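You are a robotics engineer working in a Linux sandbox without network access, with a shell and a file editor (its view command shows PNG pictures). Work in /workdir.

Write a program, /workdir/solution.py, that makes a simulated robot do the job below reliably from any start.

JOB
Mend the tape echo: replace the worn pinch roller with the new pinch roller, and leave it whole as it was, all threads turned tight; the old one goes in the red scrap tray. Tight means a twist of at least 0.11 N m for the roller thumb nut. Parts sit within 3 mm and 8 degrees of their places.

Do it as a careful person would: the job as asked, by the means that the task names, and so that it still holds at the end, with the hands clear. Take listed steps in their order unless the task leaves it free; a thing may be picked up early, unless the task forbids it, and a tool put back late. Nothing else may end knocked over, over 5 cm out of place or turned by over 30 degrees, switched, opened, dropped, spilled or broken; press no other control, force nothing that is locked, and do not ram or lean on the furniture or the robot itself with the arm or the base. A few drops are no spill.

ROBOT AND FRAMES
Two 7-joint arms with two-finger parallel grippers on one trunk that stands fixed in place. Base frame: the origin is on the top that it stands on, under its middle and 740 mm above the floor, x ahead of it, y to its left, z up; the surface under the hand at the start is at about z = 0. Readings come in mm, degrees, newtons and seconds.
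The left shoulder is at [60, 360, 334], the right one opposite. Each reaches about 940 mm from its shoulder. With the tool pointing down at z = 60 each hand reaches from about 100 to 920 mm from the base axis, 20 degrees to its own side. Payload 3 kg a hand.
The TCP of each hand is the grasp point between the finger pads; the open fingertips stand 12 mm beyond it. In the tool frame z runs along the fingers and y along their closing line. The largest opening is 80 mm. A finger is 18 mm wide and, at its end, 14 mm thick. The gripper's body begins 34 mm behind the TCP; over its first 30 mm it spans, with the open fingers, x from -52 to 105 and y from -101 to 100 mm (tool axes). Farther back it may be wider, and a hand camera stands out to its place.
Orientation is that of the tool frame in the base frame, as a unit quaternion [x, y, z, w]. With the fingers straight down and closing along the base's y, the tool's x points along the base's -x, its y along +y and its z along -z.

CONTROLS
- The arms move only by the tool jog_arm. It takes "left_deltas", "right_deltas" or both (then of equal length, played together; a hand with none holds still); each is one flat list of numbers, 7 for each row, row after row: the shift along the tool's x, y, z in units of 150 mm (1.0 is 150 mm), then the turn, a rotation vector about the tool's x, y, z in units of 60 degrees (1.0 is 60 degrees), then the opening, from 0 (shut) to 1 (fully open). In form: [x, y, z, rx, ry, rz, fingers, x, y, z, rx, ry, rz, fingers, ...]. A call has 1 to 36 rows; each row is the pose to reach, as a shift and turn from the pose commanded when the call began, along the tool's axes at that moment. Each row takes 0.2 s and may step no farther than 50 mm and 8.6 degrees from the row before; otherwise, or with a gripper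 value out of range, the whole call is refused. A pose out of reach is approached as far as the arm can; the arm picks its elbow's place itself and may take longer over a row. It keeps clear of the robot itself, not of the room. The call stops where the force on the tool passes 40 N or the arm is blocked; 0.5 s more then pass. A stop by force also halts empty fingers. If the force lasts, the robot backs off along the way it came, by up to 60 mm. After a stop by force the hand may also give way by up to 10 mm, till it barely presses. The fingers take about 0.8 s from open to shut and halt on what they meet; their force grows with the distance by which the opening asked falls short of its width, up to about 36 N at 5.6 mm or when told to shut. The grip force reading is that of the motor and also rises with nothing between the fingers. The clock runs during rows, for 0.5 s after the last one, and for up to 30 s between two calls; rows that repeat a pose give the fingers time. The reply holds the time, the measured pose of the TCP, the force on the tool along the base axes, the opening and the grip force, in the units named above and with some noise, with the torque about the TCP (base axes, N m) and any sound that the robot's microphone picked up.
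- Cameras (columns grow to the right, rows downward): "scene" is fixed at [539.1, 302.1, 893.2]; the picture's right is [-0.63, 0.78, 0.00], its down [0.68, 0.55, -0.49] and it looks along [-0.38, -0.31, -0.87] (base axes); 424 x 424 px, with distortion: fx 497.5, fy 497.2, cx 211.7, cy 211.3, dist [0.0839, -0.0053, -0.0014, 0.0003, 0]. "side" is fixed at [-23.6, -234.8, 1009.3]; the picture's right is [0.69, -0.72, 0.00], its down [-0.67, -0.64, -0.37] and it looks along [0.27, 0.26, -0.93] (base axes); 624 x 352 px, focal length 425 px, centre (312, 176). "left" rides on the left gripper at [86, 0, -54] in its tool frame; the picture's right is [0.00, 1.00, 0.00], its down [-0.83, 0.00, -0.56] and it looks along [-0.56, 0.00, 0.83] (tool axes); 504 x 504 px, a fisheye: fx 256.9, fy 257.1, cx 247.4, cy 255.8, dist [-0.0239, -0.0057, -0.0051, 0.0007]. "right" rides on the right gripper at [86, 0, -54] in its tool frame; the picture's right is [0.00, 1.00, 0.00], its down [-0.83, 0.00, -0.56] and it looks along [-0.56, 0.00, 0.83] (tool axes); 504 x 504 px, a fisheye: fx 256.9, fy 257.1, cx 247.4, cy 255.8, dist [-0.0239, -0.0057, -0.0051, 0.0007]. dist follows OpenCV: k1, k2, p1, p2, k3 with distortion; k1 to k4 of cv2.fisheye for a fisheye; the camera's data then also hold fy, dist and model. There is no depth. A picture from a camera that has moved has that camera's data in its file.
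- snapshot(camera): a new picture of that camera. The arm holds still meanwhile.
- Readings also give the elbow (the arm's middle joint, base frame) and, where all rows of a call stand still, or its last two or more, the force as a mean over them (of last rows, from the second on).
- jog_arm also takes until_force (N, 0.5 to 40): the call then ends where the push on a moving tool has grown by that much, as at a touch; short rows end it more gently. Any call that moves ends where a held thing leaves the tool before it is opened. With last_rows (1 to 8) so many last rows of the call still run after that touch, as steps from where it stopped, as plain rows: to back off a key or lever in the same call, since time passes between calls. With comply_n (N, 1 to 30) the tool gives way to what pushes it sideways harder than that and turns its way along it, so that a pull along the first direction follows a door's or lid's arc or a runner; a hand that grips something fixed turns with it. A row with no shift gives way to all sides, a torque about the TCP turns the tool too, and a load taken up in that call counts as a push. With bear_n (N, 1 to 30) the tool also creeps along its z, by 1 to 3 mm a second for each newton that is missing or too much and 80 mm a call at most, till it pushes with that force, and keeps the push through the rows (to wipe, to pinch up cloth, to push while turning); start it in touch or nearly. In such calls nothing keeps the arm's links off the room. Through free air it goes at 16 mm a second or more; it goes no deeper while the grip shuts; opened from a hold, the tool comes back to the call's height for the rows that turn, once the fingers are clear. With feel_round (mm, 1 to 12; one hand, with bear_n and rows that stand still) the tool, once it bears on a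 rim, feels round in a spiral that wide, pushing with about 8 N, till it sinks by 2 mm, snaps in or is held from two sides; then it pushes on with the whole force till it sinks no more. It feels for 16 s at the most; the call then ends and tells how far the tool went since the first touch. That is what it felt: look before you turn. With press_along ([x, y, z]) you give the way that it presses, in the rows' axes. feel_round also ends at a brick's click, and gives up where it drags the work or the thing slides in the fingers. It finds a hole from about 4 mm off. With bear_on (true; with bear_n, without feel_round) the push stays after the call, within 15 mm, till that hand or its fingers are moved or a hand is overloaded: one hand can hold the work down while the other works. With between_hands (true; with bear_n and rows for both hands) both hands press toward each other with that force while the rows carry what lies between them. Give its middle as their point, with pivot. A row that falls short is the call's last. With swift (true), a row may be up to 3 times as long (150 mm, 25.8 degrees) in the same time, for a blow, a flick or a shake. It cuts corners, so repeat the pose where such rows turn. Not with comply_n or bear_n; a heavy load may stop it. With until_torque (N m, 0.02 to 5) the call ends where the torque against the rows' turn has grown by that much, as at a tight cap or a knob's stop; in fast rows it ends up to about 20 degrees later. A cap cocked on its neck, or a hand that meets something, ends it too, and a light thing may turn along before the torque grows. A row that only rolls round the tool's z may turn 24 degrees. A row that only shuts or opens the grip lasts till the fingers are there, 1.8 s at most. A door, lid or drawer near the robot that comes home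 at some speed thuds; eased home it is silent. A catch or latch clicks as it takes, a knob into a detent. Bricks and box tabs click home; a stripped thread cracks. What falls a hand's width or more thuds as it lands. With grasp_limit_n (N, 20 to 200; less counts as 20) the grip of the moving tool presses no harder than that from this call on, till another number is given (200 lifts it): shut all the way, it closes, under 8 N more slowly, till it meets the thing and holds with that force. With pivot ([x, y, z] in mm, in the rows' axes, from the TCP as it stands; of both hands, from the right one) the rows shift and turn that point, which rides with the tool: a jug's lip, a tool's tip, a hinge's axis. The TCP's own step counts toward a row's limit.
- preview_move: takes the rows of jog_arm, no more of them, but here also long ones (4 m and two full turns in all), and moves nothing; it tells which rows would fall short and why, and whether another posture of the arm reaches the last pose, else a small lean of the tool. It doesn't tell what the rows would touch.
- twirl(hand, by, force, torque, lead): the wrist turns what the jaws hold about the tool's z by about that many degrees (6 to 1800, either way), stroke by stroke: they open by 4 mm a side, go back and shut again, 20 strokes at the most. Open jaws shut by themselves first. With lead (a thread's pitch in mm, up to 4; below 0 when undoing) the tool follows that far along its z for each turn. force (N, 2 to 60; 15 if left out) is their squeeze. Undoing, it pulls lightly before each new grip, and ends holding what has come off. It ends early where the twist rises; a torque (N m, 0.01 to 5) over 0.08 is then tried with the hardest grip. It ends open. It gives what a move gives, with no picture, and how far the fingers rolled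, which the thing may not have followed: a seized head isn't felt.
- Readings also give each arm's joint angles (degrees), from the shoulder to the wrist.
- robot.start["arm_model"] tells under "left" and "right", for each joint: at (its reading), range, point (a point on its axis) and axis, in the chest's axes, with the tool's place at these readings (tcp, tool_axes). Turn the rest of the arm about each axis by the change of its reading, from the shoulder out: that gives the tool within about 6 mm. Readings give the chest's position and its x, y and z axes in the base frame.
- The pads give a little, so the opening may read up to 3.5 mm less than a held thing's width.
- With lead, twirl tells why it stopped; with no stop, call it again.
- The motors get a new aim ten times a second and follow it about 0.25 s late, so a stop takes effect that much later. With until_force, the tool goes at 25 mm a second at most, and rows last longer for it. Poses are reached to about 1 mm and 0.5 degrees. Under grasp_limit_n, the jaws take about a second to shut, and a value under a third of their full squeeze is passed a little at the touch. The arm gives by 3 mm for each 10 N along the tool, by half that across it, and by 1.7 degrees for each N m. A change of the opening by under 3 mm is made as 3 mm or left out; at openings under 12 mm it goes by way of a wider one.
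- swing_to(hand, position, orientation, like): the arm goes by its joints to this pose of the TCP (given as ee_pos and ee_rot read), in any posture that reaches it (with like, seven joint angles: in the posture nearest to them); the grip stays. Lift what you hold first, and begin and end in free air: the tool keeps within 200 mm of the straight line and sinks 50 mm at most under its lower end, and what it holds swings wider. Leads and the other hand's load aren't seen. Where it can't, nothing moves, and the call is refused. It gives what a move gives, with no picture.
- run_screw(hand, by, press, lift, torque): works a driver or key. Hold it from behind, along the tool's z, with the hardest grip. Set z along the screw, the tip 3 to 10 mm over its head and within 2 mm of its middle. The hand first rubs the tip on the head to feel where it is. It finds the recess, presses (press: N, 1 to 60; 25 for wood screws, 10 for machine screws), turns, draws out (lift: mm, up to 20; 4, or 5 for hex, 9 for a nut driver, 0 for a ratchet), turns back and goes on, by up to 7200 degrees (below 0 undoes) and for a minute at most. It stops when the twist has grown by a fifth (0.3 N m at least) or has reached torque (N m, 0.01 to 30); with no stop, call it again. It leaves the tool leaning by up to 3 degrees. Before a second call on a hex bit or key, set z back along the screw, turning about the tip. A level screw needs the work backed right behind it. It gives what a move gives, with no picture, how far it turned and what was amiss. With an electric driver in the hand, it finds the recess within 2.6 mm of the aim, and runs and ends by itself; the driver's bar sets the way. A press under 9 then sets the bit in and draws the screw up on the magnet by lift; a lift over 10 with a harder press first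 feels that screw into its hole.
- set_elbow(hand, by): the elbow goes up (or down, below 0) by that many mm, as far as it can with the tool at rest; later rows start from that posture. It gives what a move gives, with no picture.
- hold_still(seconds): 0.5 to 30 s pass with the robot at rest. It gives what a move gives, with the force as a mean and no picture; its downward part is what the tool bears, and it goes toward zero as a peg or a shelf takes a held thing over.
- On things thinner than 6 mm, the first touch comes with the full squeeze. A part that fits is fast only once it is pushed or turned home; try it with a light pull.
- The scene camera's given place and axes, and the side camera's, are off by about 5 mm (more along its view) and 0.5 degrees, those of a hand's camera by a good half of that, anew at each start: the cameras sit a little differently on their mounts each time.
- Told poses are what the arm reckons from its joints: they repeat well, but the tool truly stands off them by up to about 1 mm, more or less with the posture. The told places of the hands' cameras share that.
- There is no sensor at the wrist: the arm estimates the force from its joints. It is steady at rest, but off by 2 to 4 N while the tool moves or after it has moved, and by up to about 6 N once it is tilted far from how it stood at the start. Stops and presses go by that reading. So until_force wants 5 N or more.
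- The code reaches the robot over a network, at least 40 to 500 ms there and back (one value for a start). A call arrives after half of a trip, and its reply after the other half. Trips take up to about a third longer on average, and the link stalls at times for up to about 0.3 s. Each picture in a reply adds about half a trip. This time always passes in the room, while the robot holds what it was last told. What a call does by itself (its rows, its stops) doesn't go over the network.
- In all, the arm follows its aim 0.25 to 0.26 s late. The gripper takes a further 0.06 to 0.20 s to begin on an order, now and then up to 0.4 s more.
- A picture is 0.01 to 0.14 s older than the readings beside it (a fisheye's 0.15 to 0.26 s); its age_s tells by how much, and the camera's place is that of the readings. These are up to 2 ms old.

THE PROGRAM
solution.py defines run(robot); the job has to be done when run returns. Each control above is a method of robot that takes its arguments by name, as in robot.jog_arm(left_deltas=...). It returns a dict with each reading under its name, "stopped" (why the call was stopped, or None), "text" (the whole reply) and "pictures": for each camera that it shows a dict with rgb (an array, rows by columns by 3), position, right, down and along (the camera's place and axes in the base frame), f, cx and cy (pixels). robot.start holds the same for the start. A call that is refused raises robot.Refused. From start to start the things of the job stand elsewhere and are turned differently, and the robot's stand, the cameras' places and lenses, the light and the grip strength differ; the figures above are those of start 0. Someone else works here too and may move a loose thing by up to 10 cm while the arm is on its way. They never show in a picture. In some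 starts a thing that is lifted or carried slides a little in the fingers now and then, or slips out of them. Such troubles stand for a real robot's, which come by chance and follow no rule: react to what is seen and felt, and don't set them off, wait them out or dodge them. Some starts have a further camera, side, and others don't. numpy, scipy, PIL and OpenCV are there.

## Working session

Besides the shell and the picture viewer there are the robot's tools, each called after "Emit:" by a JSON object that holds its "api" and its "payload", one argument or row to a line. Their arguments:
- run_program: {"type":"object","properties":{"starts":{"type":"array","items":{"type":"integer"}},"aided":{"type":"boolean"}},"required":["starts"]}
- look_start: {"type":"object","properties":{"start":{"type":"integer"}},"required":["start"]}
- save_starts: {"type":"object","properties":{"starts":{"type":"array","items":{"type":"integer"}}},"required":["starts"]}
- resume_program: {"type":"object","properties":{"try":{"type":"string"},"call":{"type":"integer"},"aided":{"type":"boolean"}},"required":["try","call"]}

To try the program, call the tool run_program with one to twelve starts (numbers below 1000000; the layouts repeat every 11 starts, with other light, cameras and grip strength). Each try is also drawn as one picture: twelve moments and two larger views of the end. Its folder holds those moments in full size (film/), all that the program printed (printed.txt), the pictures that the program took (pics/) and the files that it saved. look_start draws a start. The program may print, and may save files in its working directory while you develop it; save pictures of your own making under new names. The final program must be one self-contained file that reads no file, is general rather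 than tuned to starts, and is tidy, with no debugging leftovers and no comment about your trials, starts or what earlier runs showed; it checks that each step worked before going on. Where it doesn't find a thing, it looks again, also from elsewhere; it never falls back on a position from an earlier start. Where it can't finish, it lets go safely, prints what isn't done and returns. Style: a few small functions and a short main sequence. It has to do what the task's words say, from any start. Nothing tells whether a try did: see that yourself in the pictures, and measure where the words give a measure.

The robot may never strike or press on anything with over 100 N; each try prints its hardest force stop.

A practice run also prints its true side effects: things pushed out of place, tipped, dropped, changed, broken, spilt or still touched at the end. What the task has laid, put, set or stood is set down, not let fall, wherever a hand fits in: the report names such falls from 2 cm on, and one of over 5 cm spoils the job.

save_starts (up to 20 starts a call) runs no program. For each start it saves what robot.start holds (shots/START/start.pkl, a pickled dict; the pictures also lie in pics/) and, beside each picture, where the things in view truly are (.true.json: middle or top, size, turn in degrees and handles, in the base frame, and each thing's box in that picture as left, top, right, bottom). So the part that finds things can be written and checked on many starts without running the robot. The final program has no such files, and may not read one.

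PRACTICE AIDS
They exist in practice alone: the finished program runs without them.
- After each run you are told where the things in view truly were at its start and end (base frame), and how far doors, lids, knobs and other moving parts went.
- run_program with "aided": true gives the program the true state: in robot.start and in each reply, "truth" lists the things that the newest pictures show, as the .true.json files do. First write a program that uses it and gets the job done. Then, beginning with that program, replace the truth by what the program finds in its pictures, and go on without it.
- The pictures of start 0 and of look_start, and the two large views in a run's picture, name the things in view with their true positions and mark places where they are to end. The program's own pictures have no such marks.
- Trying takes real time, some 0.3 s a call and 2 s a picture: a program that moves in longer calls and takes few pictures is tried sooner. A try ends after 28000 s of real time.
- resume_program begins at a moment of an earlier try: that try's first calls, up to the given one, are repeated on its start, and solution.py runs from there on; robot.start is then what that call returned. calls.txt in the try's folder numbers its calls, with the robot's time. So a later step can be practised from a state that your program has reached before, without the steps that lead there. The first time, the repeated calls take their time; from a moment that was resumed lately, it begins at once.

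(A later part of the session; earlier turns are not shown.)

```bash
cd /workdir && cat src/d_arm.py src/e_bench.py src/f_find.py
```

```text
# ---------------------------------------------------------------- the arms

def filled(way, step, turn):
    """The poses after the first, with more between them so that no step is too long."""
    poses = []
    for a, b in zip(way, way[1:]):
        count = max(1, np.linalg.norm((b - a)[:3]) / step, np.linalg.norm((b - a)[3:]) / turn)
        poses += list(np.linspace(a, b, int(np.ceil(count)) + 1)[1:])
    return poses


class Arm:
    def __init__(self, robot, side):
        model = robot.start["arm_model"][side]
        self.robot, self.side, self.reply = robot, side, robot.start
        self.shoulder = np.add(robot.start["chest position"], model["point"][0])
        self.roll_sign = -np.sign(np.dot(model["axis"][6], model["tool_axes"][2]))
        self.roll_range = model["range"][6]
        self.opening, self.resting, self.heard, self.camera_shift = 80, False, "", np.zeros(3)
        self.take_reading()

    def read(self, name):
        return np.asarray(self.reply[f"{self.side}_{name}"], float)

    def bearing(self, place):
        return np.degrees(np.arctan2(place[1] - self.shoulder[1], place[0] - self.shoulder[0]))

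    def take_reading(self):
        """Go on from the measured pose; the wrist joint tells the yaw's whole turns."""
        place, self.axes = self.read("ee_pos"), Rotation.from_quat(self.read("ee_rot"))
        x, y, _ = self.axes.as_matrix().T
        about = self.bearing(place) + self.roll_sign * self.read("joint angles")[6]
        yaw = about + wrapped(np.degrees(np.arctan2(-y[0], y[1])) - about)
        self.pose = np.array([*place, yaw, -np.degrees(np.arcsin(x[2]))])

    def rows(self, poses):
        rows, last = [], np.zeros(3)
        for pose in poses:
            turn = (self.axes.inv() * tool_axes(pose)).as_rotvec(degrees=True)
            if np.linalg.norm(turn - last) > 180:
                turn *= 1 - 360 / np.linalg.norm(turn)
            shift, last = self.axes.inv().apply(pose[:3] - self.pose[:3]), turn
            rows += [*shift / 150, *turn / 60, self.opening / 80]
        return {f"{self.side}_deltas": [float(v) for v in rows]}

    def call(self, control, **arguments):
        self.reply = getattr(self.robot, control)(**arguments)
        self.resting = False
        self.heard += str(self.reply.get("heard", ""))
        self.take_reading()
        return self.reply["stopped"] or ""

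    def follow(self, way, step=25, **options):
        """Move through the poses; False if the hand was stopped or fell short."""
        poses = filled([self.pose, *way], step, 7.5)
        for i in range(0, len(poses), 22):
            batch = poses[i:i + 22]
            stopped = self.call("jog_arm", **self.rows(batch), **options)
            if stopped or np.linalg.norm(self.pose[:3] - batch[-1][:3]) > 5:
                return False
            self.pose = (self.pose + batch[-1]) / 2
            self.axes = Rotation.concatenate([self.axes, tool_axes(batch[-1])]).mean()
        return True

    def lower(self, pose, step=5, force=12):
        """Feel the way to a pose; False if the hand met something. An early stop may be false."""
        for _ in range(2):
            if self.follow([pose], step, until_force=force):
                return True
            if "changed by" not in (self.reply["stopped"] or "") or self.pose[2] < pose[2] + 8:
                break
        return False

    def press(self, force, **options):
        """Bear down, then ease off: under load the hand would spring on as it opens."""
        self.call("jog_arm", **self.rows([self.pose] * 8), bear_n=force, **options)
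        if self.read("finger_force") > 10:
            self.call("jog_arm", **self.rows([self.pose] * 10), bear_n=2, comply_n=3)

    def grip(self, opening):
        self.opening = opening
        self.follow([self.pose, self.pose])

    def holds(self, part):
        least = 0.7 if part is HOOD else part.width - 4
        return self.opening == 0 and self.read("finger_force") > 10 and least < self.read("opening") < part.width + 2.5

    def can_follow(self, way):
        poses = filled([self.pose, *way], 30, 10)
        poses = poses[::-(len(poses) // 36 + 1)][::-1]
        return "short" not in self.robot.preview_move(**self.rows(poses))["text"]

    def strain(self, poses):
        """0 for an easy pose, growing toward the ends of the reach and the wrist's roll."""
        along = tool_axes(poses).apply(UP)
        wrist = poses[:, :3] - 207 * along - self.shoulder
        depth = np.sum(wrist * along, axis=1)
        span = np.hypot(np.linalg.norm(wrist - depth[:, None] * along, axis=1) - 88, depth)
        roll = self.roll_sign * (poses[:, 3] - self.bearing(poses[0]))
        spare = np.minimum(roll - self.roll_range[0], self.roll_range[1] - roll)
        return excess((330 - span) / 80) + excess((span - 630) / 65) + excess((40 - spare) / 25)

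    def across(self, start, goal):
        """Closely spaced poses from start to goal, bent round the arm's own base."""
        poses = np.array([start, *filled([start, goal], 20, 7)])
        offset = poses[:, :2] - self.shoulder[:2]
        radius = np.linalg.norm(offset, axis=1)
        least = np.linspace(min(radius[0], 340), min(radius[-1], 340), len(poses))
        poses[:, :2] += offset * np.maximum(0, least / radius - 1)[:, None]
        return poses

    def lift_elbow(self):
        """The elbow wanders sideways over many moves, toward the walls and the trunk."""
        with suppress(self.robot.Refused):
            self.call("set_elbow", hand=self.side, by=300)

    def rest(self):
        """Stand high in front of the own shoulder, out of the other arm's way."""
        home = np.array([340, 1.08 * self.shoulder[1], 620, 0, 0])
        for share in 0, 0.3, 0.3, 0.5, 0.5, 0.5:
            if self.resting:
                return
            self.follow([raised(self.pose, max(self.pose[2], 340))])
            if share:
                self.follow([self.pose + share * (raised(home, 400) - self.pose)])
            with suppress(self.robot.Refused):
                self.call("swing_to", hand=self.side, position=home[:3].tolist(), orientation=[0, 1, 0, 0], like=REST_POSTURE)
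                self.resting = True

    def look(self):
        return View(self.robot.snapshot(camera=self.side)["pictures"][self.side], self.axes.apply(self.camera_shift))

    def calibrate(self):
        """At rest, learn from the open fingers in its picture how the camera sits on its mount."""
        tcp = np.array([*self.pose[:4], 0, 0])
        seeds = tcp + lattice(*[np.arange(-9, 10, 1.5)] * 3, [0], [0], [0])
        _, seen = match([self.look()], PADS, seeds, [1.5, 1.5, 1.5, 0, 0, 0])
        self.camera_shift = self.axes.inv().apply((tcp - seen)[:3])


# ---------------------------------------------------------------- what is known of the table

class Bench:
    def __init__(self, robot):
        self.robot, self.arms = robot, [Arm(robot, "left"), Arm(robot, "right")]
        self.places, self.misses = {}, []
        self.fixtures = [(TRUNK, np.zeros(6))] + [(ARM_BASE, np.r_[arm.shoulder[:2], 0, 0, 0, 0]) for arm in self.arms]

    def gaps(self, points, but):
        """For each box near the points: the height of its top, and how far beside it each point lies."""
        low, high = points.reshape(-1, 3).min(axis=0), points.reshape(-1, 3).max(axis=0)
        for thing, place in [*self.places.items(), *self.fixtures]:
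            if thing is not but and apart(place, np.clip(place[:3], low, high)) < thing.size + 30:
                local = (points - place[:3]) @ attitude(beside(place, 0, 0, 0)).as_matrix()
                foot = place[2] + thing.size / 3 * (leaning(place) > 8)
                for x0, x1, y0, y1, top in thing.boxes:
                    yield foot + top, apart(local, np.clip(local[..., :2], (x0, y0), (x1, y1)))

    def clearance(self, points, but=None, floor=0):
        """How far each point is from all that stands higher than the floor."""
        room = np.full(points.shape[:-1], 999.0)
        for top, gap in self.gaps(points, but):
            if top > floor + 1:
                room = np.minimum(room, np.hypot(gap, np.maximum(0, points[..., 2] - top)))
        return room

    def heights(self, points, but, margin=0, limit=99):
        """How high the things stand within a margin round each point."""
        heights = np.zeros(points.shape[:-1])
        for top, gap in self.gaps(points, but):
            if top < limit:
                heights[(gap <= margin) & (heights < top)] = top
        return heights

    def seat(self, part):
        return beside(self.places[MACHINE], 6 if part is HOOD else 0, 0, part.seat)

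    def on_cover(self, part):
        return beside(self.places[MACHINE], 83, ON_COVER[part], COVER)

    def on_spindle(self, place):
        return apart(place, self.places[MACHINE]) < 14 and place[2] > DECK - 5

    def make_way_for(self, arm):
        for other in self.arms:
            if other is not arm:
                other.rest()


def hand_points(poses, opening, held=None):
    """For each pose, points on the fingers, the body, its two attachments, the wrist and the load."""
    pad = opening / 2
    load = [] if held is None else [held.width / 2] if held.round else [20, 40, 60]
    points = np.vstack([
        lattice([-9, -3, 3, 9], np.outer([-1, 1], pad + np.array([1, 7, 14])).ravel(), [11]),
        lattice([-9, 9], [-pad - 14, pad + 14], [0]),
        lattice([-10, 10], [-pad - 21, pad + 21], [-15]), lattice([-11, 11], [-pad - 28, pad + 28], [-25]),
        lattice([-22, 22], np.linspace(-101, 101, 13), [-34, -50, -70, -110]),
        lattice([-52], [-16, 0, 16], [-42, -54, -66, -80]), lattice([-37], [-16, 16], [-42]),
        lattice([50, 70, 88, 105], [-14, 14], [-49, -64, -78]),
        *[circle(radius, 16) + z * UP for radius, z in [(48, -110), (62, -170), (62, -240)]],
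        *[circle(radius, 16) + held.grip * UP for radius in load]])
    return points @ tool_axes(poses).as_matrix().transpose(0, 2, 1) + poses[:, None, :3]


def way_between(bench, arm, start, goal, held=None):
    """Poses from over the start to over the goal: high when empty, low with a load."""
    poses = arm.across(start, goal)
    points = hand_points(poses, arm.opening, held)
    needed = poses[:, 2] + (bench.heights(points, held, PLAY, limit=300) + PLAY - points[..., 2]).max(axis=1)
    poses[:, 2] = np.maximum(maximum_filter1d(needed, 3), held.grip + 24 if held else np.maximum(poses[:, 2], TRAVEL))
    poses[0, 2] = max(poses[0, 2], start[2])
    return list(poses)


def travel(bench, arm, goal, held=None):
    """Go over everything in the way, to stand over the goal."""
    bench.make_way_for(arm)
    way = way_between(bench, arm, arm.pose, goal, held)
    return arm.follow(way[:1], step=15) and arm.follow(way[1:])


# ---------------------------------------------------------------- finding things

def views_over_table(bench):
    left, right = bench.arms
    for arm, x, y in (left, 390, 300), (left, 390, 0), (right, 390, -300), (right, 260, -60), (right, 460, -520), (left, 280, 130):
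        bench.make_way_for(arm)
        if arm.follow([raised(arm.pose, max(arm.pose[2], 400)), np.array([x, y, 400, 0, -20])], step=40):
            yield arm.look()


def views_round(bench, place):
    """Views of a place from as many sides as the arms can reach, and then of the whole table."""
    for arm in sorted(bench.arms, key=lambda arm: arm.resting):
        frame = np.array([*place[:3], arm.bearing(place), 0, 0])
        bench.make_way_for(arm)
        for x, y in (60, 70), (60, -70), (150, 0), (-60, 0):
            pose = np.array([*beside(frame, x, y, 200)[:4], -20])
            if arm.can_follow(way_between(bench, arm, arm.pose, pose)) and travel(bench, arm, pose):
                yield arm.look()
    yield from views_over_table(bench)


def recognise(thing, views, further, best_guess):
    """Take further views until the best guess is convincing; with more views, a weaker one will do."""
    while True:
        if len(views) > 2:
            score, place = best_guess()
            if score > max(0.68 - 0.04 * len(views), 0.42):
                return place
        views.append(next(further, None))
        if views[-1] is None:
            raise Trouble(f"the {thing.name} is nowhere to be seen")


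def dropped(bench, thing, places):
    """The heights at which the places would come to rest on what is under them."""
    points = (thing.sketch[::4, 0] - thing.height / 2 * UP) @ attitude(places).as_matrix().transpose(0, 2, 1)
    return (bench.heights(places[:, None, :3] + points, thing, limit=SPINDLE_TOP) - points[..., 2]).max(axis=1) - thing.height / 2


def strewn(bench, thing, about, reach, leans, count):
    """Random places round about, where the thing would rest leaning by one of the angles."""
    chance = np.random.default_rng(0)
    places = about * [1, 1, 0, 1, 0, 0] + chance.normal(size=(count, 6)) * [reach, reach, 0, 10 if thing is MACHINE else 90, 0, 0]
    axes = np.radians(places[:, 3] + 90 * chance.integers(4, size=count))
    places[:, 4:] = chance.choice(leans, (count, 1)) * np.c_[np.cos(axes), np.sin(axes)]
    places[:, 2] = in_batches(partial(dropped, bench, thing), places) if thing.width else 0
    return places


def doubts(bench, part, places):
    """What speaks against each place of a part. A disc sits squarely on the spindle, and much looks like the nut."""
    middles, leaflet, off = middle(part, places), bench.places[LEAFLET], apart(places, bench.places[MACHINE])
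    x, y, _ = attitude(leaflet).inv().apply(middles - leaflet[:3]).T
    printed = (x > 0) & (abs(y) < 215)
    far = np.maximum(0, apart(places, bench.places[part]) - 100) / 1500
    unsupported = np.maximum(0, abs(places[:, 2] - dropped(bench, part, places)) - 3) / 40
    missed = sum(cost * (apart(places, pose) < 12) for cost, pose in bench.misses)
    mistaken = 0.12 * (part is NUT) * (1 + (off < 14))
    askew = (off < 14) * ((leaning(places) > 8) + np.maximum(0, off - 1.5) / 14)
    taken = sum(np.linalg.norm(middles - middle(other, at), axis=1) < 9
                for other, at in bench.places.items() if other.round and other is not part)
    return printed + far + unsupported + missed + mistaken + part.round * (askew + taken)


def best_guess(bench, views, thing):
    """The likeliest place round the last known one; then the way of lying there that suits all views best."""
    about, reach, doubt = bench.places[thing], 30 * len(views), partial(doubts, bench, thing)
    if not thing.width:
        return match(views, thing, strewn(bench, thing, about, reach, [0], 30000), [4, 4, 0, 2, 0, 0])
    leans = [0, 15, 30, 60, 90] if thing.round else [0, 15, 90, 150]
    level, free = [2, 2, 0, 4, 0, 0], [2, 2, 2, 4, 5, 5]
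    _, near = match(views, thing, strewn(bench, thing, about, reach, [0, 0, *leans], 60000), free, doubt)
    guesses = [match(views, thing, strewn(bench, thing, near, 8, [lean], 3000), free if lean else level, doubt, len(views))
               for lean in leans]
    _, place = max(guesses, key=lambda guess: guess[0] - 0.06 * (leaning(guess[1]) > 0))
    return match(views, thing, place[None], np.zeros(6), doubt)


def search(bench, lost):
    """Look from several sides for a thing that has gone astray, maybe along with the machine under it."""
    views, further = [], views_round(bench, bench.places[lost])
    for thing in [MACHINE, lost] if bench.heights(bench.places[lost][None, :3], lost)[0] >= DECK else [lost]:
        place, yaw = recognise(thing, views, further, lambda: best_guess(bench, views, thing)), bench.places[thing][3]
        bench.places[thing] = np.r_[place[:3], yaw + wrapped(place[3] - yaw, 180), place[4:]]


def find(bench, arm, thing):
    """See where exactly a thing is, from where the hand stands; search if it isn't there."""
    place, span = bench.places[thing], range(-12, 13, 2)
    turn, lean = 0 if thing.round else 1.5, 3 if leaning(place) else 0
    seeds = place + lattice(span, span, [0], turn * np.arange(-4, 5, 2) if turn else [0], [0], [0])
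    score, place = match([arm.look()], thing, seeds, [1.5, 1.5, 0, turn, lean, lean])
    if score > 0.42:
        bench.places[thing] = place
    else:
        search(bench, thing)
    return bench.places[thing]


def clutter(bench, views):
    """Places on a grid where no known thing stands, yet no view shows the table's colour, the commonest one."""
    grid = lattice(np.arange(-10, 740, 10), np.arange(-800, 790, 10), [0]).reshape(75, -1, 3)
    covered = bench.clearance(grid) > 30
    for view in views:
        tints = view.colours_at(grid)[..., :2]
        some = tints[5:55:2, 25:-25:2].reshape(-1, 2)
        table = some[(apart(some[:, None], some) < 0.12).sum(axis=1).argmax()]
        covered &= apart(tints, table) > 0.25
    return [np.r_[point, 0, 0, 0] for point in grid[1::3, 1::3][blur(np.float32(covered), 1)[1::3, 1::3] > 0.3]]


def survey(bench):
    """Find all that matters from high above. The hood shows where the machine is."""
    for arm in bench.arms:
        arm.rest()
        arm.calibrate()
    further = views_over_table(bench)
    views = [next(further) for _ in range(3)]

    def locate(thing, seeds):
        bench.places[thing] = recognise(thing, views, further, lambda: match(views, thing, seeds, [4, 4, 0, 3, 0, 0]))

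    for thing, z, step, yaws in ((HOOD, DECK, 12, range(-90, 90, 15)), (TRAY, 0, 12, range(0, 90, 15)),
                                 (NEW, 0, 5, [0]), (LEAFLET, 0, 12, range(-90, 91, 6))):
        locate(thing, lattice(range(40, 700, step), range(-700, 700, step), [z], yaws, [0], [0]))
    locate(MACHINE, np.array([beside(bench.places[HOOD] + [0, 0, 0, turn, 0, 0], -6, 0, 0) for turn in (0, 180)]))
    bench.places.update({part: bench.seat(part) for part in (HOOD, NUT, WASHER, WORN)})
    bench.fixtures += [(CLUTTER, place) for place in clutter(bench, views)]
```

```bash
cd /workdir && cat src/g_plan.py src/h_job.py; cat mk.sh; cat src/y_dev.py
```

```text
# ---------------------------------------------------------------- choosing a hand and its way

Leg = namedtuple("Leg", "cost arm take give goal")
YAWS = np.arange(-300, 301, 4.0)


def overturned(part, place):
    return part is HOOD and leaning(place) > 120


def grip_point(part, place, pitch):
    """Where the TCP goes to hold a part; with slanting fingers it stays a little higher.
    The hood is held by its knob, or by an upright wall if it lies on that."""
    x, y, z = attitude(place).as_matrix().T
    offset = z * (part.grip - part.height / 2)
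    if part.round:
        offset = abs(offset) * UP
    elif overturned(part, place):
        offset = (36 * x if abs(x[2]) < abs(y[2]) else 44 * y) - 30 * z
    cos, sin = np.cos(np.radians(pitch)), abs(np.sin(np.radians(pitch)))
    return middle(part, place) + offset + (12 * (cos - 1) + 10 * sin) * UP


def holding_poses(bench, arm, part, place, yaws, pitch):
    """The poses that hold the part at a place, and how awkward each is."""
    poses = lattice(*grip_point(part, place, pitch)[:, None], yaws, [pitch])
    room = bench.clearance(hand_points(poses, part.width + PLAY), part, place[2]).min(axis=1)
    tried = sum((apart(place, pose) < 12) & (abs(wrapped(yaws - pose[3], 180)) < 15) for _, pose in bench.misses)
    return poses, arm.strain(poses) + excess((20 - room) / 17) + 4 * (room < 1.5) + abs(pitch) / 70 + 1.5 * tried


def legs(bench, arm, part, place, goal):
    """Ways for a hand to bring the part to the goal. One that leans is swung as upright as may be."""
    axis, tipped = attitude(place).apply(UP), leaning(place) > 8
    plumb = bench.on_spindle(place) or bench.on_spindle(goal)
    pitches = range(-45, 31, 15) if tipped else [0] if plumb else range(-45, 16, 15)
    keep_turn = part is HOOD and not tipped
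    turn = wrapped(goal[3] - place[3]) if keep_turn else 0
    turning = abs(YAWS[:, None] - YAWS) / (0.01 if keep_turn else 500)
    ends = [(holding_poses(bench, arm, part, place, YAWS, pitch), holding_poses(bench, arm, part, goal, YAWS + turn, pitch))
            for pitch in pitches]
    for i, j in np.ndindex(len(ends), len(ends)) if tipped else zip(range(len(ends)), range(len(ends))):
        (takes, taking), (gives, giving) = ends[i][0], ends[j][1]
        in_hand = tool_axes(takes).inv().apply(axis)
        lean = np.degrees(np.arccos(np.clip(tool_axes(gives[0]).apply(in_hand)[:, 2], -1, 1)))
        rim_in_way = overturned(part, place) * (in_hand[:, 2] < 0.65)
        taking = taking + (in_hand[:, 1] / (0.3 if part.round else 0.1)) ** 2 + 9 * rim_in_way + abs(YAWS - arm.pose[3]) / 3000
        costs = (taking + np.interp(lean, [0, 30, 60, 90, 110, 180], [0, 0.3, 2, 2, 3, 9]))[:, None] + giving + turning
        for some in np.array_split(np.arange(len(YAWS)), 20):
            t, g = some[costs[some].min(axis=1).argmin()], some[costs[:, some].min(axis=0).argmin()]
            for t, g in {(t, costs[t].argmin()), (costs[:, g].argmin(), g)}:
                yield Leg(costs[t, g], arm, takes[t], gives[g], goal)


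def hanging(part, place, take, give):
    """How far under the TCP the part reaches, once it is swung from one pose of the hand to the other."""
    points = attitude(place).apply(part.sketch[:, 0] - part.height / 2 * UP) + middle(part, place) - take[:3]
    return -(tool_axes(give) * tool_axes(take).inv()).apply(points)[:, 2].min()


def settled(part, place, leg):
    """How the part will come to rest after a leg: on its foot or on its side."""
    axis = (tool_axes(leg.give) * tool_axes(leg.take).inv() * attitude(place)).apply(UP)
    if axis[2] > 0.55:
        return leg.goal
    lean = 90 * np.cross(UP, axis)[:2] / np.hypot(*axis[:2])
    return np.array([*leg.goal[:2], leg.goal[2] + (part.width - part.height) / 2, 0, *lean])


def hood_stands(bench):
    """Bare spots of the table near the hood but away from the other work, with a cost each."""
    hood, spots = bench.places[HOOD], lattice(range(100, 640, 15), range(-700, 700, 15), [0])
    crowding = sum(excess((150 - apart(spots, bench.places[other])) / 30) for other in (NEW, TRAY))
    crowding += sum(excess((260 - apart(spots, arm.shoulder)) / 70) for arm in bench.arms)
    costs = apart(spots, hood) / 300 + crowding + excess((200 - spots[:, 0]) / 100) + 99 * (bench.clearance(spots, HOOD) < 80)
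    for _ in range(8):
        best = costs.argmin()
        yield costs[best], np.r_[spots[best], hood[3], 0, 0]
        costs[apart(spots, spots[best]) < 60] = 99


def goals_for(bench, part, aim):
    """Where the part may go next, with a cost each. The cover also serves to right a part, or to change hands."""
    place = bench.places[part]
    if part is HOOD:
        if aim == "aside" or place[2] > 2 or leaning(place) > 8:
            return hood_stands(bench)
        return [(0, bench.seat(HOOD))] + [(cost + 4, stand) for cost, stand in hood_stands(bench)]
    cover = bench.on_cover(part)
    if aim == "aside" or leaning(place) > 8:
        return [(0, cover)]
    goal = bench.seat(part) if aim == "seat" else raised(bench.places[TRAY], TRAY_FLOOR)
    if apart(place, cover) < 15:
        return [(0, goal)]
    return [(0, goal), (0.5 + min(leg.cost for arm in bench.arms for leg in legs(bench, arm, part, cover, goal)), cover)]


def first_followable(bench, part, choices):
    """The first leg that its arm can really follow. An end that proves out of reach isn't tried again."""
    barred = set()
    for leg in choices:
        arm, taking, giving = leg.arm, (leg.arm, *leg.take), (leg.arm, *leg.give)
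        if taking not in barred and giving not in barred:
            bench.make_way_for(arm)
            arm.opening = part.width + PLAY
            there = [*way_between(bench, arm, arm.pose, leg.take), leg.take]
            if arm.can_follow([*there, *way_between(bench, arm, leg.take, leg.give, part), leg.give]):
                return leg
            barred.add(giving if arm.can_follow(there) else taking)
    return None


def next_leg(bench, part, aim):
    """An easy leg toward the aim from where the arms stand, or else the easiest one from their rest."""
    place = bench.places[part]
    choices = sorted((leg._replace(cost=leg.cost + cost + 0.2 * arm.resting) for cost, goal in goals_for(bench, part, aim)
                      for arm in bench.arms for leg in legs(bench, arm, part, place, goal)), key=lambda leg: leg.cost)
    for limit in min(choices[0].cost + 1, 15), 15:
        leg = first_followable(bench, part, [leg for leg in choices if leg.cost < limit])
        if leg:
            return leg
        for arm in bench.arms:
            arm.rest()
    raise Trouble(f"no hand can move the {part.name}")


def arrived(bench, part, aim):
    place = bench.places[part]
    if part is HOOD and aim == "aside":
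        goal, near = raised(place, 0), 1
    elif aim == "tray":
        goal, near = raised(bench.places[TRAY], TRAY_FLOOR), 35
    else:
        goal, near = (bench.seat(part), 6) if aim == "seat" else (bench.on_cover(part), 15)
    return apart(place, goal) < near and abs(place[2] - goal[2]) < 2 and leaning(place) < 8


# ---------------------------------------------------------------- handling the parts

def above(pose, part):
    """The pose drawn back along the fingers till they are clear of the part."""
    along = tool_axes(pose).apply(UP)
    return pose + np.r_[along / along[2] * (part.height - part.grip + 28), 0, 0]


def touch_down(arm):
    """If anything is in the fingers, lower it onto whatever is below."""
    loaded = arm.opening == 0 and arm.read("opening") > 0.7 and arm.read("finger_force") > 10
    if loaded:
        arm.lower(raised(arm.pose, 10), step=2.5, force=6)
    return loaded


def let_go(arm, part):
    arm.grip(part.width + PLAY)
    arm.follow([above(arm.pose, part)], step=10)
    arm.lift_elbow()


def reach(bench, arm, part, pose):
    """Stand just over the pose of a grip."""
    over = above(pose, part)
    near = apart(arm.pose, over) < 12 and np.abs(arm.pose - over)[3:].max() < 3
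    return (near or travel(bench, arm, over)) and arm.lower(over)


def take(bench, part, leg):
    """Look closely and grip the part; False if the grip has to be planned anew."""
    arm, expected = leg.arm, bench.places[part]
    if reach(bench, arm, part, leg.take):
        place = find(bench, arm, part)
        if np.abs(place - expected)[:3].max() > 7:
            return False
        pose = np.r_[grip_point(part, place, leg.take[4]), leg.take[3:]]
        highest = pose[2] + part.height - part.grip + 9 + part.width / 2 * np.sin(np.radians(leaning(place)))
        if reach(bench, arm, part, pose) and (arm.lower(pose) or arm.pose[2] < highest):
            arm.grip(0)
    if arm.holds(part):
        bench.misses = []
        return True
    bench.misses.append((0.05 if arm.opening else 0.15, np.r_[bench.places[part][:3], leg.take[3]]))
    let_go(arm, part)
    search(bench, part)
    return False


def aimed(bench, arm, part, leg):
    """Look at what the part is to go into or onto, and move the pose of giving it along with that."""
    if leg.goal[2] not in (part.seat, TRAY_FLOOR):
        return leg.give
    base = TRAY if leg.goal[2] == TRAY_FLOOR else MACHINE
    before, after = bench.places[base], find(bench, arm, base)
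    x, y, _ = attitude(before).inv().apply(leg.give[:3] - before[:3])
    return np.r_[beside(after, x, y, leg.give[2])[:3], leg.give[3] + wrapped(after[3] - before[3], 90), leg.give[4]]


def set_down(arm, part, pose):
    """Lower the part till it rests on something; True if that is at about the height of the pose."""
    rests = not arm.lower(raised(pose, pose[2] - 9), step=2.5, force=6)
    return rests and arm.holds(part) and arm.pose[2] < pose[2] + 9


def slide_on(arm, part, pose):
    """Lower the part onto the spindle; if it stops on the tip or the shoulder, feel for the bore."""
    set_down(arm, part, pose)
    if arm.holds(part) and arm.pose[2] > pose[2] + 7.8:
        arm.press(8, feel_round=4)
    return arm.holds(part) and arm.pose[2] < pose[2] + 8 and apart(arm.pose, pose) < 7


def snap_on(arm, part, pose):
    """Press the hood home over its plate till it clicks, trying it a little turned if need be."""
    for turn in (0, 2.5, -2.5):
        arm.heard = ""
        set_down(arm, part, pose + [0, 0, 0, turn, 0])
        for force in 15, 30:
            if arm.holds(part) and "snap" not in arm.heard:
                arm.press(force, comply_n=3)
        if "snap" in arm.heard or not arm.holds(part):
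            break
        arm.follow([raised(pose, pose[2] + 14)], step=8)
    return "snap" in arm.heard and arm.holds(part)


def unscrew(arm):
    if not any("come off" in arm.call("twirl", hand=arm.side, by=-1800, lead=-LEAD, force=30) for _ in range(6)):
        raise Trouble("the thumb nut does not come off")


def screw_tight(arm):
    """Run the nut down its whole thread, and try that it takes the torque without turning on.
    Between the turns the hand rises again, so that the fingertips stay off the washer."""
    rolled = []

    def tighten(by):
        stopped = arm.call("twirl", hand=arm.side, by=by, lead=LEAD, force=20, torque=TIGHT)
        rolled.append(abs(arm.reply["fingers rolled"]))
        arm.grip(NUT.width + PLAY)
        arm.follow([raised(arm.pose, max(arm.pose[2], NUT.seat + NUT.grip + 3))])
        return "twist" in stopped

    return (any(tighten(1800) for _ in range(4)) and sum(rolled) > 4 * 360
            and any(tighten(40) and rolled[-1] < 4 for _ in range(4)))


def put(bench, part, leg):
    """Carry the held part to the leg's goal and fit it there; False if that fails."""
    arm = leg.arm
    if not (travel(bench, arm, leg.give, part) and arm.holds(part)):
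        return False
    pose = aimed(bench, arm, part, leg)
    fit = set_down if not bench.on_spindle(leg.goal) else snap_on if part is HOOD else slide_on
    if not (travel(bench, arm, pose, part) and fit(arm, part, pose)):
        return False
    if part is NUT and fit is slide_on:
        if arm.pose[2] < pose[2] + 2:
            bench.places[NUT][4] = 180
            return False
        return screw_tight(arm)
    return True


def deliver(bench, part, leg):
    """Put the gripped part at the leg's goal, or failing that back, and see where it has got to."""
    arm, taken, place = leg.arm, leg.arm.pose, bench.places[part]
    if part is NUT and bench.on_spindle(place):
        unscrew(arm)
    give = raised(leg.give, leg.goal[2] + hanging(part, place, taken, leg.give))
    done = put(bench, part, leg._replace(give=give))
    back = not done and arm.holds(part) and travel(bench, arm, taken, part) and set_down(arm, part, taken)
    if not (done or back):
        touch_down(arm)
    if not back:
        bench.places[part] = np.r_[arm.pose[:2], settled(part, place, leg)[2:]]
    let_go(arm, part)
    if (done or back) and (part.round or leaning(place) < 8):
        find(bench, arm, part)
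    else:
        search(bench, part)
    return done


def bring(bench, part, aim):
    """Move a part until it has been put at its aim and is seen there, wherever it gets to meanwhile."""
    for _ in range(24):
        leg = next_leg(bench, part, aim)
        if take(bench, part, leg) and deliver(bench, part, leg) and arrived(bench, part, aim):
            return
    raise Trouble(f"the {part.name} does not get to its place")


def clear_hands(bench):
    """Set down whatever is still held, and go to rest."""
    for arm in bench.arms:
        if touch_down(arm):
            arm.grip(arm.read("opening") + PLAY)
        arm.rest()


def run(robot):
    bench = Bench(robot)
    steps = [("hood off", HOOD, "aside"), ("thumb nut off", NUT, "aside"), ("washer off", WASHER, "aside"),
             ("worn roller into the tray", WORN, "tray"), ("new roller on", NEW, "seat"),
             ("washer on", WASHER, "seat"), ("thumb nut on and tight", NUT, "seat"), ("hood on", HOOD, "seat")]
    try:
        survey(bench)
        while steps:
            bring(bench, *steps[0][1:])
            steps.pop(0)
    except (Trouble, robot.Refused) as why:
        print(f"Stopped: {why}. Not done: {', '.join(step[0] for step in steps)}.")
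    clear_hands(bench)
#!/bin/bash
# usage: mk.sh dev|final [extra file]
cd /workdir
case $1 in
 dev) cat src/[a-h]_*.py src/y_dev.py $2 > solution.py;;
 final) cat src/[a-h]_*.py > solution.py;;
esac
python -m py_compile solution.py && wc -l solution.py


# ================================================================ dev harness
import time as _time, pickle as _pk, sys as _sys, traceback as _tb
np.set_printoptions(precision=1, suppress=True, linewidth=250)
_NAMES = {'green roller hood': 'hood', 'roller thumb nut': 'thumb nut', 'white roller washer': 'washer', 'worn pinch roller': 'worn roller', 'new pinch roller': 'new roller', 'red scrap tray inside': 'tray', 'tape echo': 'echo', 'tape echo leaflet': 'leaflet'}
def log(*a):
    with open('log.txt', 'a') as f: print(*a, file=f)
class _Spy:
    def __init__(s, robot):
        s._r, s.start, s.Refused, s.n, s.truth, s.seen = robot, robot.start, robot.Refused, 0, {}, {}
        s._note(robot.start)
    def _note(s, r):
        s.seen = {_NAMES.get(t['name'], t['name']): t for t in r.get('truth') or []}
        for k, t in s.seen.items():
            o = s.truth.get(k)
            if o != t: log('      T', k, t.get('centre', t.get('top')), 'yaw', t.get('yaw'), 'tilt', t.get('tilt'), t.get('foot_top_z'))
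            s.truth[k] = t
    def __getattr__(s, name):
        def call(**kw):
            who = [f.name for f in _tb.extract_stack()[:-1] if f.name not in ('<lambda>', '<module>', 'call', 'run', '_run', '_run_code', '_run_module_as_main', 'follow', 'bring', '<genexpr>', '<listcomp>', 'look', 'recognise', 'locate')][-4:]
            try: r = getattr(s._r, name)(**kw)
            except s.Refused as e:
                log('REFUSED', name, e); raise
            s.n += 1
            args = {k: (len(v) // 7 if k.endswith('deltas') else v) for k, v in kw.items()}
            if name == 'snapshot':
                p = dict(r['pictures'][kw['camera']]); p['png'] = cv2.imencode('.png', p.pop('rgb'))[1]
                side = kw['camera']
                _pk.dump(dict(pic=p, truth=r.get('truth'), who=who, side=side, last=s.__dict__.get('last_' + side), note=s.__dict__.get('note')), open('p%03d.pkl' % s.n, 'wb'))
                log(s.n, 'snap', side, '>'.join(who), s.__dict__.get('note', ''))
            elif name == 'preview_move':
                log(s.n, 'preview', args, r['text'][:200].replace('\n', ' | ') if 'short' in r['text'] else 'ok')
            else:
                side = kw.get('hand') or ('left' if 'left_deltas' in kw else 'right')
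                R = Rotation.from_quat(r[side + '_ee_rot']).as_matrix()
                s.__dict__['last_' + side] = {k[len(side) + 1:]: v for k, v in r.items() if k.startswith(side)}
                extra = {k: v for k, v in r.items() if 'rolled' in k or 'first touch' in k or 'heard' in k or 'sound' in k}
                log(s.n, 't%.0f' % r['time'], '>'.join(who), name[:5], side[0], {k: v for k, v in args.items() if k != 'hand'}, np.array(r[side + '_ee_pos']), 'y%.1f p%.1f' % (np.degrees(np.arctan2(-R[0, 1], R[1, 1])), -np.degrees(np.arcsin(R[2, 0]))),
                    'op', r[side + '_opening'], 'g', r[side + '_finger_force'], 'F', r[side + '_wrist_force'], 'q', np.round(r[side + '_joint angles']).astype(int), extra or '', (r['stopped'] or '')[:140])
            if 'truth' in r: s._note(r)
            return r
        return call
def _err(rb, thing, p):
    t = rb.truth.get({'tape echo': 'echo'}.get(thing.name, thing.name))
    if t is None: return ''
    if thing is TRAY: return 'err %s' % (np.r_[p[:2] - t['top'][:2], wrapped(p[3] - t['yaw'], 90)],)
    q = np.r_[t['centre'], t['yaw'] + 90, 0, 0].astype(float)
    if thing is MACHINE: q = beside(q, -22, -65, 0)
    elif thing is LEAFLET: q = beside(q, -96, 0, 0)
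    else: q[2] -= thing.height / 2
    e = (p - q)[:4]; e[3] = 0 if thing.round else wrapped(e[3])
    return 'err %s tilt %s%s' % (e, t['tilt'], '  <<<<' if np.abs(e[:3]).max() > 4 else '')
_match = match
def match(views, thing, seeds, *more):
    t = _time.process_time(); s, p = _match(views, thing, seeds, *more)
    log('      M', thing.name, len(views), 'views', len(seeds), 'score %.2f' % s, p, _err(_RB[0], thing, p) if _RB else '', '%.1fs' % (_time.process_time() - t))
    return s, p
_next_leg = next_leg
def next_leg(bench, part, aim):
    t = _time.process_time(); leg = _next_leg(bench, part, aim)
    log('   LEG', part.name, aim, leg.arm.side, 'cost %.2f' % leg.cost, leg.take, leg.give, leg.goal, '%.1fs' % (_time.process_time() - t))
    return leg
_find, _search = find, search
def find(bench, arm, thing):
    bench.robot.note = ('find', thing.name, bench.places[thing].copy(), bench.places[MACHINE].copy())
    return _find(bench, arm, thing)
def search(bench, thing):
    bench.robot.note = ('search', thing.name, bench.places[thing].copy(), bench.places[MACHINE].copy(), {t.name: p.copy() for t, p in bench.places.items()})
    log('   SEARCH', thing.name, bench.places[thing])
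    return _search(bench, thing)
_RB = []
_run = run
def run(robot):
    _RB.append(_Spy(robot))
    try: _run(_RB[0])
    except Exception:
        log(_tb.format_exc()); raise
```

```bash
cd /workdir && grep -n "LEG\|SEARCH\|  M \|T thumb" runs/022_start110/log.txt | cut -c1-220 | tail -120 | head -90
```

```text
368:      M tape echo 3 views 30000 score 0.83 [ 174.  -133.4    0.   -12.6    0.     0. ] err [-1.   1.6  0.  -0.6] tilt 0 4.4s
369:      M washer 3 views 60000 score 1.16 [264.5 -83.3  71.1  44.5  -1.1  -2.2] err [ 0.5 -0.3 -0.9  0. ] tilt 0 6.0s
370:      M washer 3 views 3000 score 1.04 [264.1 -83.2  72.   91.4   0.    0. ] err [ 0.1 -0.2  0.   0. ] tilt 0 0.6s
371:      M washer 3 views 3000 score 1.10 [264.3 -83.2  70.4  56.7  -0.3  -1.8] err [ 0.3 -0.2 -1.6  0. ] tilt 0 0.6s
372:      M washer 3 views 3000 score 1.09 [ 264.4  -83.3   70.8 -110.4   -1.7   -4.8] err [ 0.4 -0.3 -1.2  0. ] tilt 0 0.6s
373:      M washer 3 views 3000 score 0.79 [264.4 -83.8  75.2  -3.3 -31.2  -0.8] err [ 0.4 -0.8  3.2  0. ] tilt 0 0.6s
374:      M washer 3 views 3000 score 0.67 [ 264.3  -84.1   77.6 -134.8   85.1  -28.6] err [ 0.3 -1.1  5.6  0. ] tilt 0  <<<< 0.6s
375:      M washer 3 views 1 score 1.12 [264.1 -83.2  72.   91.4   0.    0. ] err [ 0.1 -0.2  0.   0. ] tilt 0 0.1s
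378:   LEG washer seat left cost 0.17 [ 264.1  -83.2   86.  -136.     0. ] [ 174.  -133.4  106.  -180.     0. ] [ 174.  -133.4   92.   -12.6    0.     0. ] 0.1s
383:      M washer 1 views 169 score 0.98 [264.  -82.8  72.  -88.6   0.    0. ] err [0.  0.2 0.  0. ] tilt 0 0.1s
393:      M tape echo 1 views 845 score 0.56 [ 175.  -133.5    0.   -12.9    0.     0. ] err [ 0.1  1.5  0.  -0.9] tilt 0 0.2s
407:      M washer 1 views 169 score 0.88 [ 174.9 -133.5   92.   -12.6    0.     0. ] err [-0.1  0.5  0.   0. ] tilt 0 0.1s
409:   LEG thumb nut seat left cost 0.04 [ 258.6 -137.8   85.5 -192.     0. ] [ 175.  -133.5  114.5 -192.     0. ] [ 175.  -133.5  101.   -12.9    0.     0. ] 0.1s
414:      M thumb nut 1 views 169 score 0.72 [ 258.6 -137.7   72.   -12.4    0.     0. ] err [-0.4  1.3  0.   0. ] tilt 0 0.1s
418:      T thumb nut [259.0, -138.0, 78.0] yaw 87.0 tilt 0 [72.0, 84.0]
421:      T thumb nut [227.0, -137.0, 74.0] yaw 82.0 tilt 142 [62.0, 87.0]
426:   SEARCH thumb nut [ 175.1 -133.4  101.   -12.9    0.     0. ]
444:      M tape echo 3 views 30000 score 0.83 [ 174.  -133.7    0.   -12.7    0.     0. ] err [-1.   1.3  0.  -0.7] tilt 0 4.4s
445:      M thumb nut 3 views 60000 score 0.77 [ 226.4 -136.5   67.1   46.8   -9.3  -28.6] err [-0.6  0.5 -0.9  0. ] tilt 142 5.9s
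446:      M thumb nut 3 views 3000 score 0.40 [ 224.2 -135.5   72.    55.7    0.     0. ] err [-2.8  1.5  4.   0. ] tilt 142 0.6s
447:      M thumb nut 3 views 3000 score 0.62 [ 226.2 -136.4   67.1  -36.7   -8.8  -27.2] err [-0.8  0.6 -0.9  0. ] tilt 142 0.6s
448:      M thumb nut 3 views 3000 score 0.63 [ 226.5 -136.4   68.3 -113.8   -8.4  -34.9] err [-0.5  0.6  0.3  0. ] tilt 142 0.6s
449:      M thumb nut 3 views 3000 score 0.63 [ 226.6 -136.3   68.1   86.    -7.6  -35.1] err [-0.4  0.7  0.1  0. ] tilt 142 0.6s
450:      M thumb nut 3 views 3000 score 0.45 [ 226.5 -136.5   68.6   70.2  -12.   -84.4] err [-0.5  0.5  0.6  0. ] tilt 142 0.6s
451:      M thumb nut 3 views 1 score 0.82 [ 226.5 -136.4   68.3 -113.8   -8.4  -34.9] err [-0.5  0.6  0.3  0. ] tilt 142 0.1s
452:   RESULT thumb nut right [-0.5  0.6  0.3] lean 36 true [227.0, -137.0, 74.0] 142
456:   LEG thumb nut seat left cost 1.67 [ 226.5 -136.4   83.8  -12.    30. ] [ 258.3 -137.4   85.5  -12.     0. ] [ 258.3 -137.4   72.   -12.7    0.     0. ] 0.9s
462:      M thumb nut 1 views 169 score 0.45 [ 241.2 -140.7   68.3   66.2  -14.3  -45.5] err [14.2 -3.7  0.3  0. ] tilt 142  <<<< 0.1s
464:   LEG thumb nut seat left cost 6.00 [ 241.2 -140.7   79.4  -16.     0. ] [ 258.3 -137.4   88.9  -16.   -30. ] [ 258.3 -137.4   72.   -12.7    0.     0. ] 0.9s
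469:      M thumb nut 1 views 169 score 1.04 [ 228.3 -136.9   68.3   66.2  -11.   -46.7] err [1.3 0.1 0.3 0. ] tilt 142 0.1s
471:   LEG thumb nut seat left cost 1.71 [ 228.3 -136.9   82.7  -12.    30. ] [ 258.3 -137.4   85.5  -12.     0. ] [ 258.3 -137.4   72.   -12.7    0.     0. ] 0.9s
476:      M thumb nut 1 views 169 score 0.46 [ 244.  -141.4   68.3   66.2  -16.   -51.7] err [17.  -4.4  0.3  0. ] tilt 142  <<<< 0.1s
478:   LEG thumb nut seat left cost 6.06 [ 244.  -141.4   78.7  -16.     0. ] [ 258.3 -137.4   88.9  -16.   -30. ] [ 258.3 -137.4   72.   -12.7    0.     0. ] 1.0s
483:      M thumb nut 1 views 169 score 1.05 [ 228.2 -137.    68.3   66.2  -15.6  -45.4] err [ 1.2 -0.   0.3  0. ] tilt 142 0.1s
485:   LEG thumb nut seat left cost 1.80 [ 228.2 -137.    82.7  -12.    30. ] [ 258.3 -137.4   85.5  -12.     0. ] [ 258.3 -137.4   72.   -12.7    0.     0. ] 0.9s
490:      M thumb nut 1 views 169 score 0.47 [ 249.  -143.2   68.3   66.2  -23.6  -51.4] err [22.  -6.2  0.3  0. ] tilt 142  <<<< 0.1s
492:   LEG thumb nut seat left cost 6.08 [ 249.  -143.2   78.5  -24.     0. ] [ 258.3 -137.4   88.9  -24.   -30. ] [ 258.3 -137.4   72.   -12.7    0.     0. ] 0.9s
497:      M thumb nut 1 views 169 score 0.88 [ 228.4 -137.1   68.3   66.2  -12.1  -46.5] err [ 1.4 -0.1  0.3  0. ] tilt 142 0.1s
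499:   LEG thumb nut seat left cost 1.74 [ 228.4 -137.1   82.7  -12.    30. ] [ 258.3 -137.4   85.5  -12.     0. ] [ 258.3 -137.4   72.   -12.7    0.     0. ] 0.9s
504:      M thumb nut 1 views 169 score 0.46 [ 245.7 -142.1   68.3   66.2  -15.9  -55.7] err [18.7 -5.1  0.3  0. ] tilt 142  <<<< 0.1s
506:   LEG thumb nut seat left cost 6.09 [ 245.7 -142.1   78.3  -16.     0. ] [ 258.3 -137.4   88.9  -16.   -30. ] [ 258.3 -137.4   72.   -12.7    0.     0. ] 0.9s
511:      M thumb nut 1 views 169 score 0.98 [ 228.5 -136.9   68.3   66.2  -12.8  -46.6] err [1.5 0.1 0.3 0. ] tilt 142 0.1s
513:   LEG thumb nut seat left cost 1.76 [ 228.5 -136.9   82.7  -12.    30. ] [ 258.3 -137.4   85.5  -12.     0. ] [ 258.3 -137.4   72.   -12.7    0.     0. ] 0.9s
518:      M thumb nut 1 views 169 score 0.45 [ 246.4 -143.2   68.3   66.2  -21.   -53. ] err [19.4 -6.2  0.3  0. ] tilt 142  <<<< 0.1s
520:   LEG thumb nut seat left cost 6.09 [ 246.4 -143.2   78.4  -20.     0. ] [ 258.3 -137.4   88.9  -20.   -30. ] [ 258.3 -137.4   72.   -12.7    0.     0. ] 0.9s
525:      M thumb nut 1 views 169 score 0.95 [ 228.4 -137.1   68.3   66.2  -15.6  -46.2] err [ 1.4 -0.1  0.3  0. ] tilt 142 0.1s
527:   LEG thumb nut seat left cost 1.83 [ 228.4 -137.1   82.7  -12.    30. ] [ 258.3 -137.4   85.5  -12.     0. ] [ 258.3 -137.4   72.   -12.7    0.     0. ] 0.9s
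532:      M thumb nut 1 views 169 score 0.45 [ 241.8 -143.9   68.3   66.2  -18.   -48.3] err [14.8 -6.9  0.3  0. ] tilt 142  <<<< 0.1s
534:   LEG thumb nut seat left cost 6.03 [ 241.8 -143.9   81.2  -20.    15. ] [ 258.3 -137.4   87.7  -20.   -15. ] [ 258.3 -137.4   72.   -12.7    0.     0. ] 0.9s
539:      M thumb nut 1 views 169 score 0.84 [ 228.8 -137.6   68.3   66.2  -21.7  -50.7] err [ 1.8 -0.6  0.3  0. ] tilt 142 0.1s
541:   LEG thumb nut seat left cost 2.15 [ 228.8 -137.6   82.   -12.    30. ] [ 258.3 -137.4   85.5  -12.     0. ] [ 258.3 -137.4   72.   -12.7    0.     0. ] 0.9s
546:      M thumb nut 1 views 169 score 0.44 [ 239.4 -143.8   68.3   66.2  -18.8  -38.7] err [12.4 -6.8  0.3  0. ] tilt 142  <<<< 0.1s
548:   LEG thumb nut seat left cost 5.89 [ 239.4 -143.8   79.8  -24.     0. ] [ 258.3 -137.4   87.7  -24.   -15. ] [ 258.3 -137.4   72.   -12.7    0.     0. ] 0.9s
553:      M thumb nut 1 views 169 score 1.05 [ 227.9 -138.    68.3   66.2  -25.4  -38.9] err [ 0.9 -1.   0.3  0. ] tilt 142 0.1s
555:   LEG thumb nut seat left cost 2.48 [ 227.9 -138.    82.9  -12.    30. ] [ 258.3 -137.4   85.5  -12.     0. ] [ 258.3 -137.4   72.   -12.7    0.     0. ] 0.9s
560:      M thumb nut 1 views 169 score 0.56 [ 249.2 -141.6   68.3   66.2  -31.4  -43.5] err [22.2 -4.6  0.3  0. ] tilt 142  <<<< 0.1s
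562:   LEG thumb nut seat left cost 6.06 [ 249.2 -141.6   78.8  -36.     0. ] [ 258.3 -137.4   88.9  -36.   -30. ] [ 258.3 -137.4   72.   -12.7    0.     0. ] 0.9s
567:      M thumb nut 1 views 169 score 0.62 [ 228.1 -140.1   68.3   66.2  -45.3  -38.8] err [ 1.1 -3.1  0.3  0. ] tilt 142 0.1s
569:   LEG thumb nut seat left cost 5.97 [ 228.1 -140.1   81.7  -20.   -45. ] [ 258.3 -137.4   87.7  -20.   -15. ] [ 258.3 -137.4   72.   -12.7    0.     0. ] 0.9s
574:      M thumb nut 1 views 169 score 0.59 [ 220.8 -134.6   68.3   66.2  -55.2  -27.9] err [-6.2  2.4  0.3  0. ] tilt 142  <<<< 0.1s
576:   LEG thumb nut seat left cost 6.21 [ 220.8 -134.6   77.9  -64.     0. ] [ 258.3 -137.4   89.1  -64.   -45. ] [ 258.3 -137.4   72.   -12.7    0.     0. ] 0.9s
581:      M thumb nut 1 views 169 score 0.75 [ 225.5 -141.5   68.3   66.2  -45.9  -30.5] err [-1.5 -4.5  0.3  0. ] tilt 142  <<<< 0.1s
585:      T thumb nut [224.0, -139.0, 75.0] yaw 77.0 tilt 141 [62.0, 87.0]
587:      T thumb nut [224.0, -138.0, 113.0] yaw 77.0 tilt 141 [100.0, 125.0]
589:      T thumb nut [254.0, -129.0, 100.0] yaw 66.0 tilt 144 [87.0, 113.0]
591:      T thumb nut [254.0, -130.0, 100.0] yaw 66.0 tilt 145 [87.0, 113.0]
593:      T thumb nut [254.0, -129.0, 100.0] yaw 66.0 tilt 145 [87.0, 113.0]
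595:      T thumb nut [254.0, -130.0, 84.0] yaw 66.0 tilt 145 [71.0, 97.0]
598:      T thumb nut [255.0, -130.0, 78.0] yaw 66.0 tilt 180 [72.0, 84.0]
602:      M thumb nut 1 views 169 score 1.08 [ 255.3 -128.9   72.   -12.7    0.     0. ] err [0.3 1.1 0.  0. ] tilt 180 0.1s
604:   LEG thumb nut seat left cost 0.05 [ 255.3 -128.9   85.5  -12.     0. ] [ 174.  -133.7  114.5  -12.     0. ] [ 174.  -133.7  101.   -12.7    0.     0. ] 0.2s
609:      M thumb nut 1 views 169 score 0.70 [ 255.6 -129.3   72.   -12.7    0.     0. ] err [0.6 0.7 0.  0. ] tilt 180 0.1s
614:      T thumb nut [256.0, -130.0, 92.0] yaw 66.0 tilt 179 [86.0, 99.0]
616:      T thumb nut [173.0, -134.0, 130.0] yaw 67.0 tilt 180 [124.0, 136.0]
618:      T thumb nut [173.0, -134.0, 130.0] yaw 66.0 tilt 180 [124.0, 136.0]
619:      M tape echo 1 views 845 score 0.71 [ 174.2 -134.1    0.   -13.1    0.     0. ] err [-0.7  0.9  0.  -1.1] tilt 0 0.2s
621:      T thumb nut [173.0, -134.0, 130.0] yaw 67.0 tilt 180 [124.0, 136.0]
623:      T thumb nut [174.0, -135.0, 131.0] yaw 67.0 tilt 180 [125.0, 137.0]
625:      T thumb nut [174.0, -135.0, 107.0] yaw 67.0 tilt 180 [101.0, 113.0]
627:      T thumb nut [174.0, -135.0, 107.0] yaw 68.0 tilt 180 [101.0, 113.0]
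629:      T thumb nut [173.0, -135.0, 131.0] yaw 68.0 tilt 180 [125.0, 137.0]
631:      T thumb nut [256.0, -130.0, 93.0] yaw 68.0 tilt 179 [87.0, 99.0]
633:      T thumb nut [255.0, -131.0, 78.0] yaw 69.0 tilt 180 [72.0, 84.0]
635:      T thumb nut [255.0, -130.0, 78.0] yaw 69.0 tilt 180 [72.0, 84.0]
640:      M thumb nut 1 views 169 score 0.74 [ 255.7 -130.    72.   -12.7  180.9   -2.1] err [ 0.7 -0.   0.   0. ] tilt 180 0.1s
644:   LEG thumb nut seat left cost 3.83 [ 255.7 -130.    88.9  -92.    30. ] [ 258.5 -138.2   89.1  -76.   -45. ] [ 258.5 -138.2   72.   -13.1    0.     0. ] 0.9s
649:      M thumb nut 1 views 169 score 0.79 [ 255.  -129.8   72.   -12.7  180.6   -1.8] err [0.  0.2 0.  0. ] tilt 180 0.1s
654:      T thumb nut [254.0, -130.0, 94.0] yaw 69.0 tilt 180 [88.0, 100.0]
656:      T thumb nut [256.0, -128.0, 101.0] yaw 50.0 tilt 105 [85.0, 117.0]
658:      T thumb nut [255.0, -129.0, 101.0] yaw 50.0 tilt 105 [85.0, 117.0]
```

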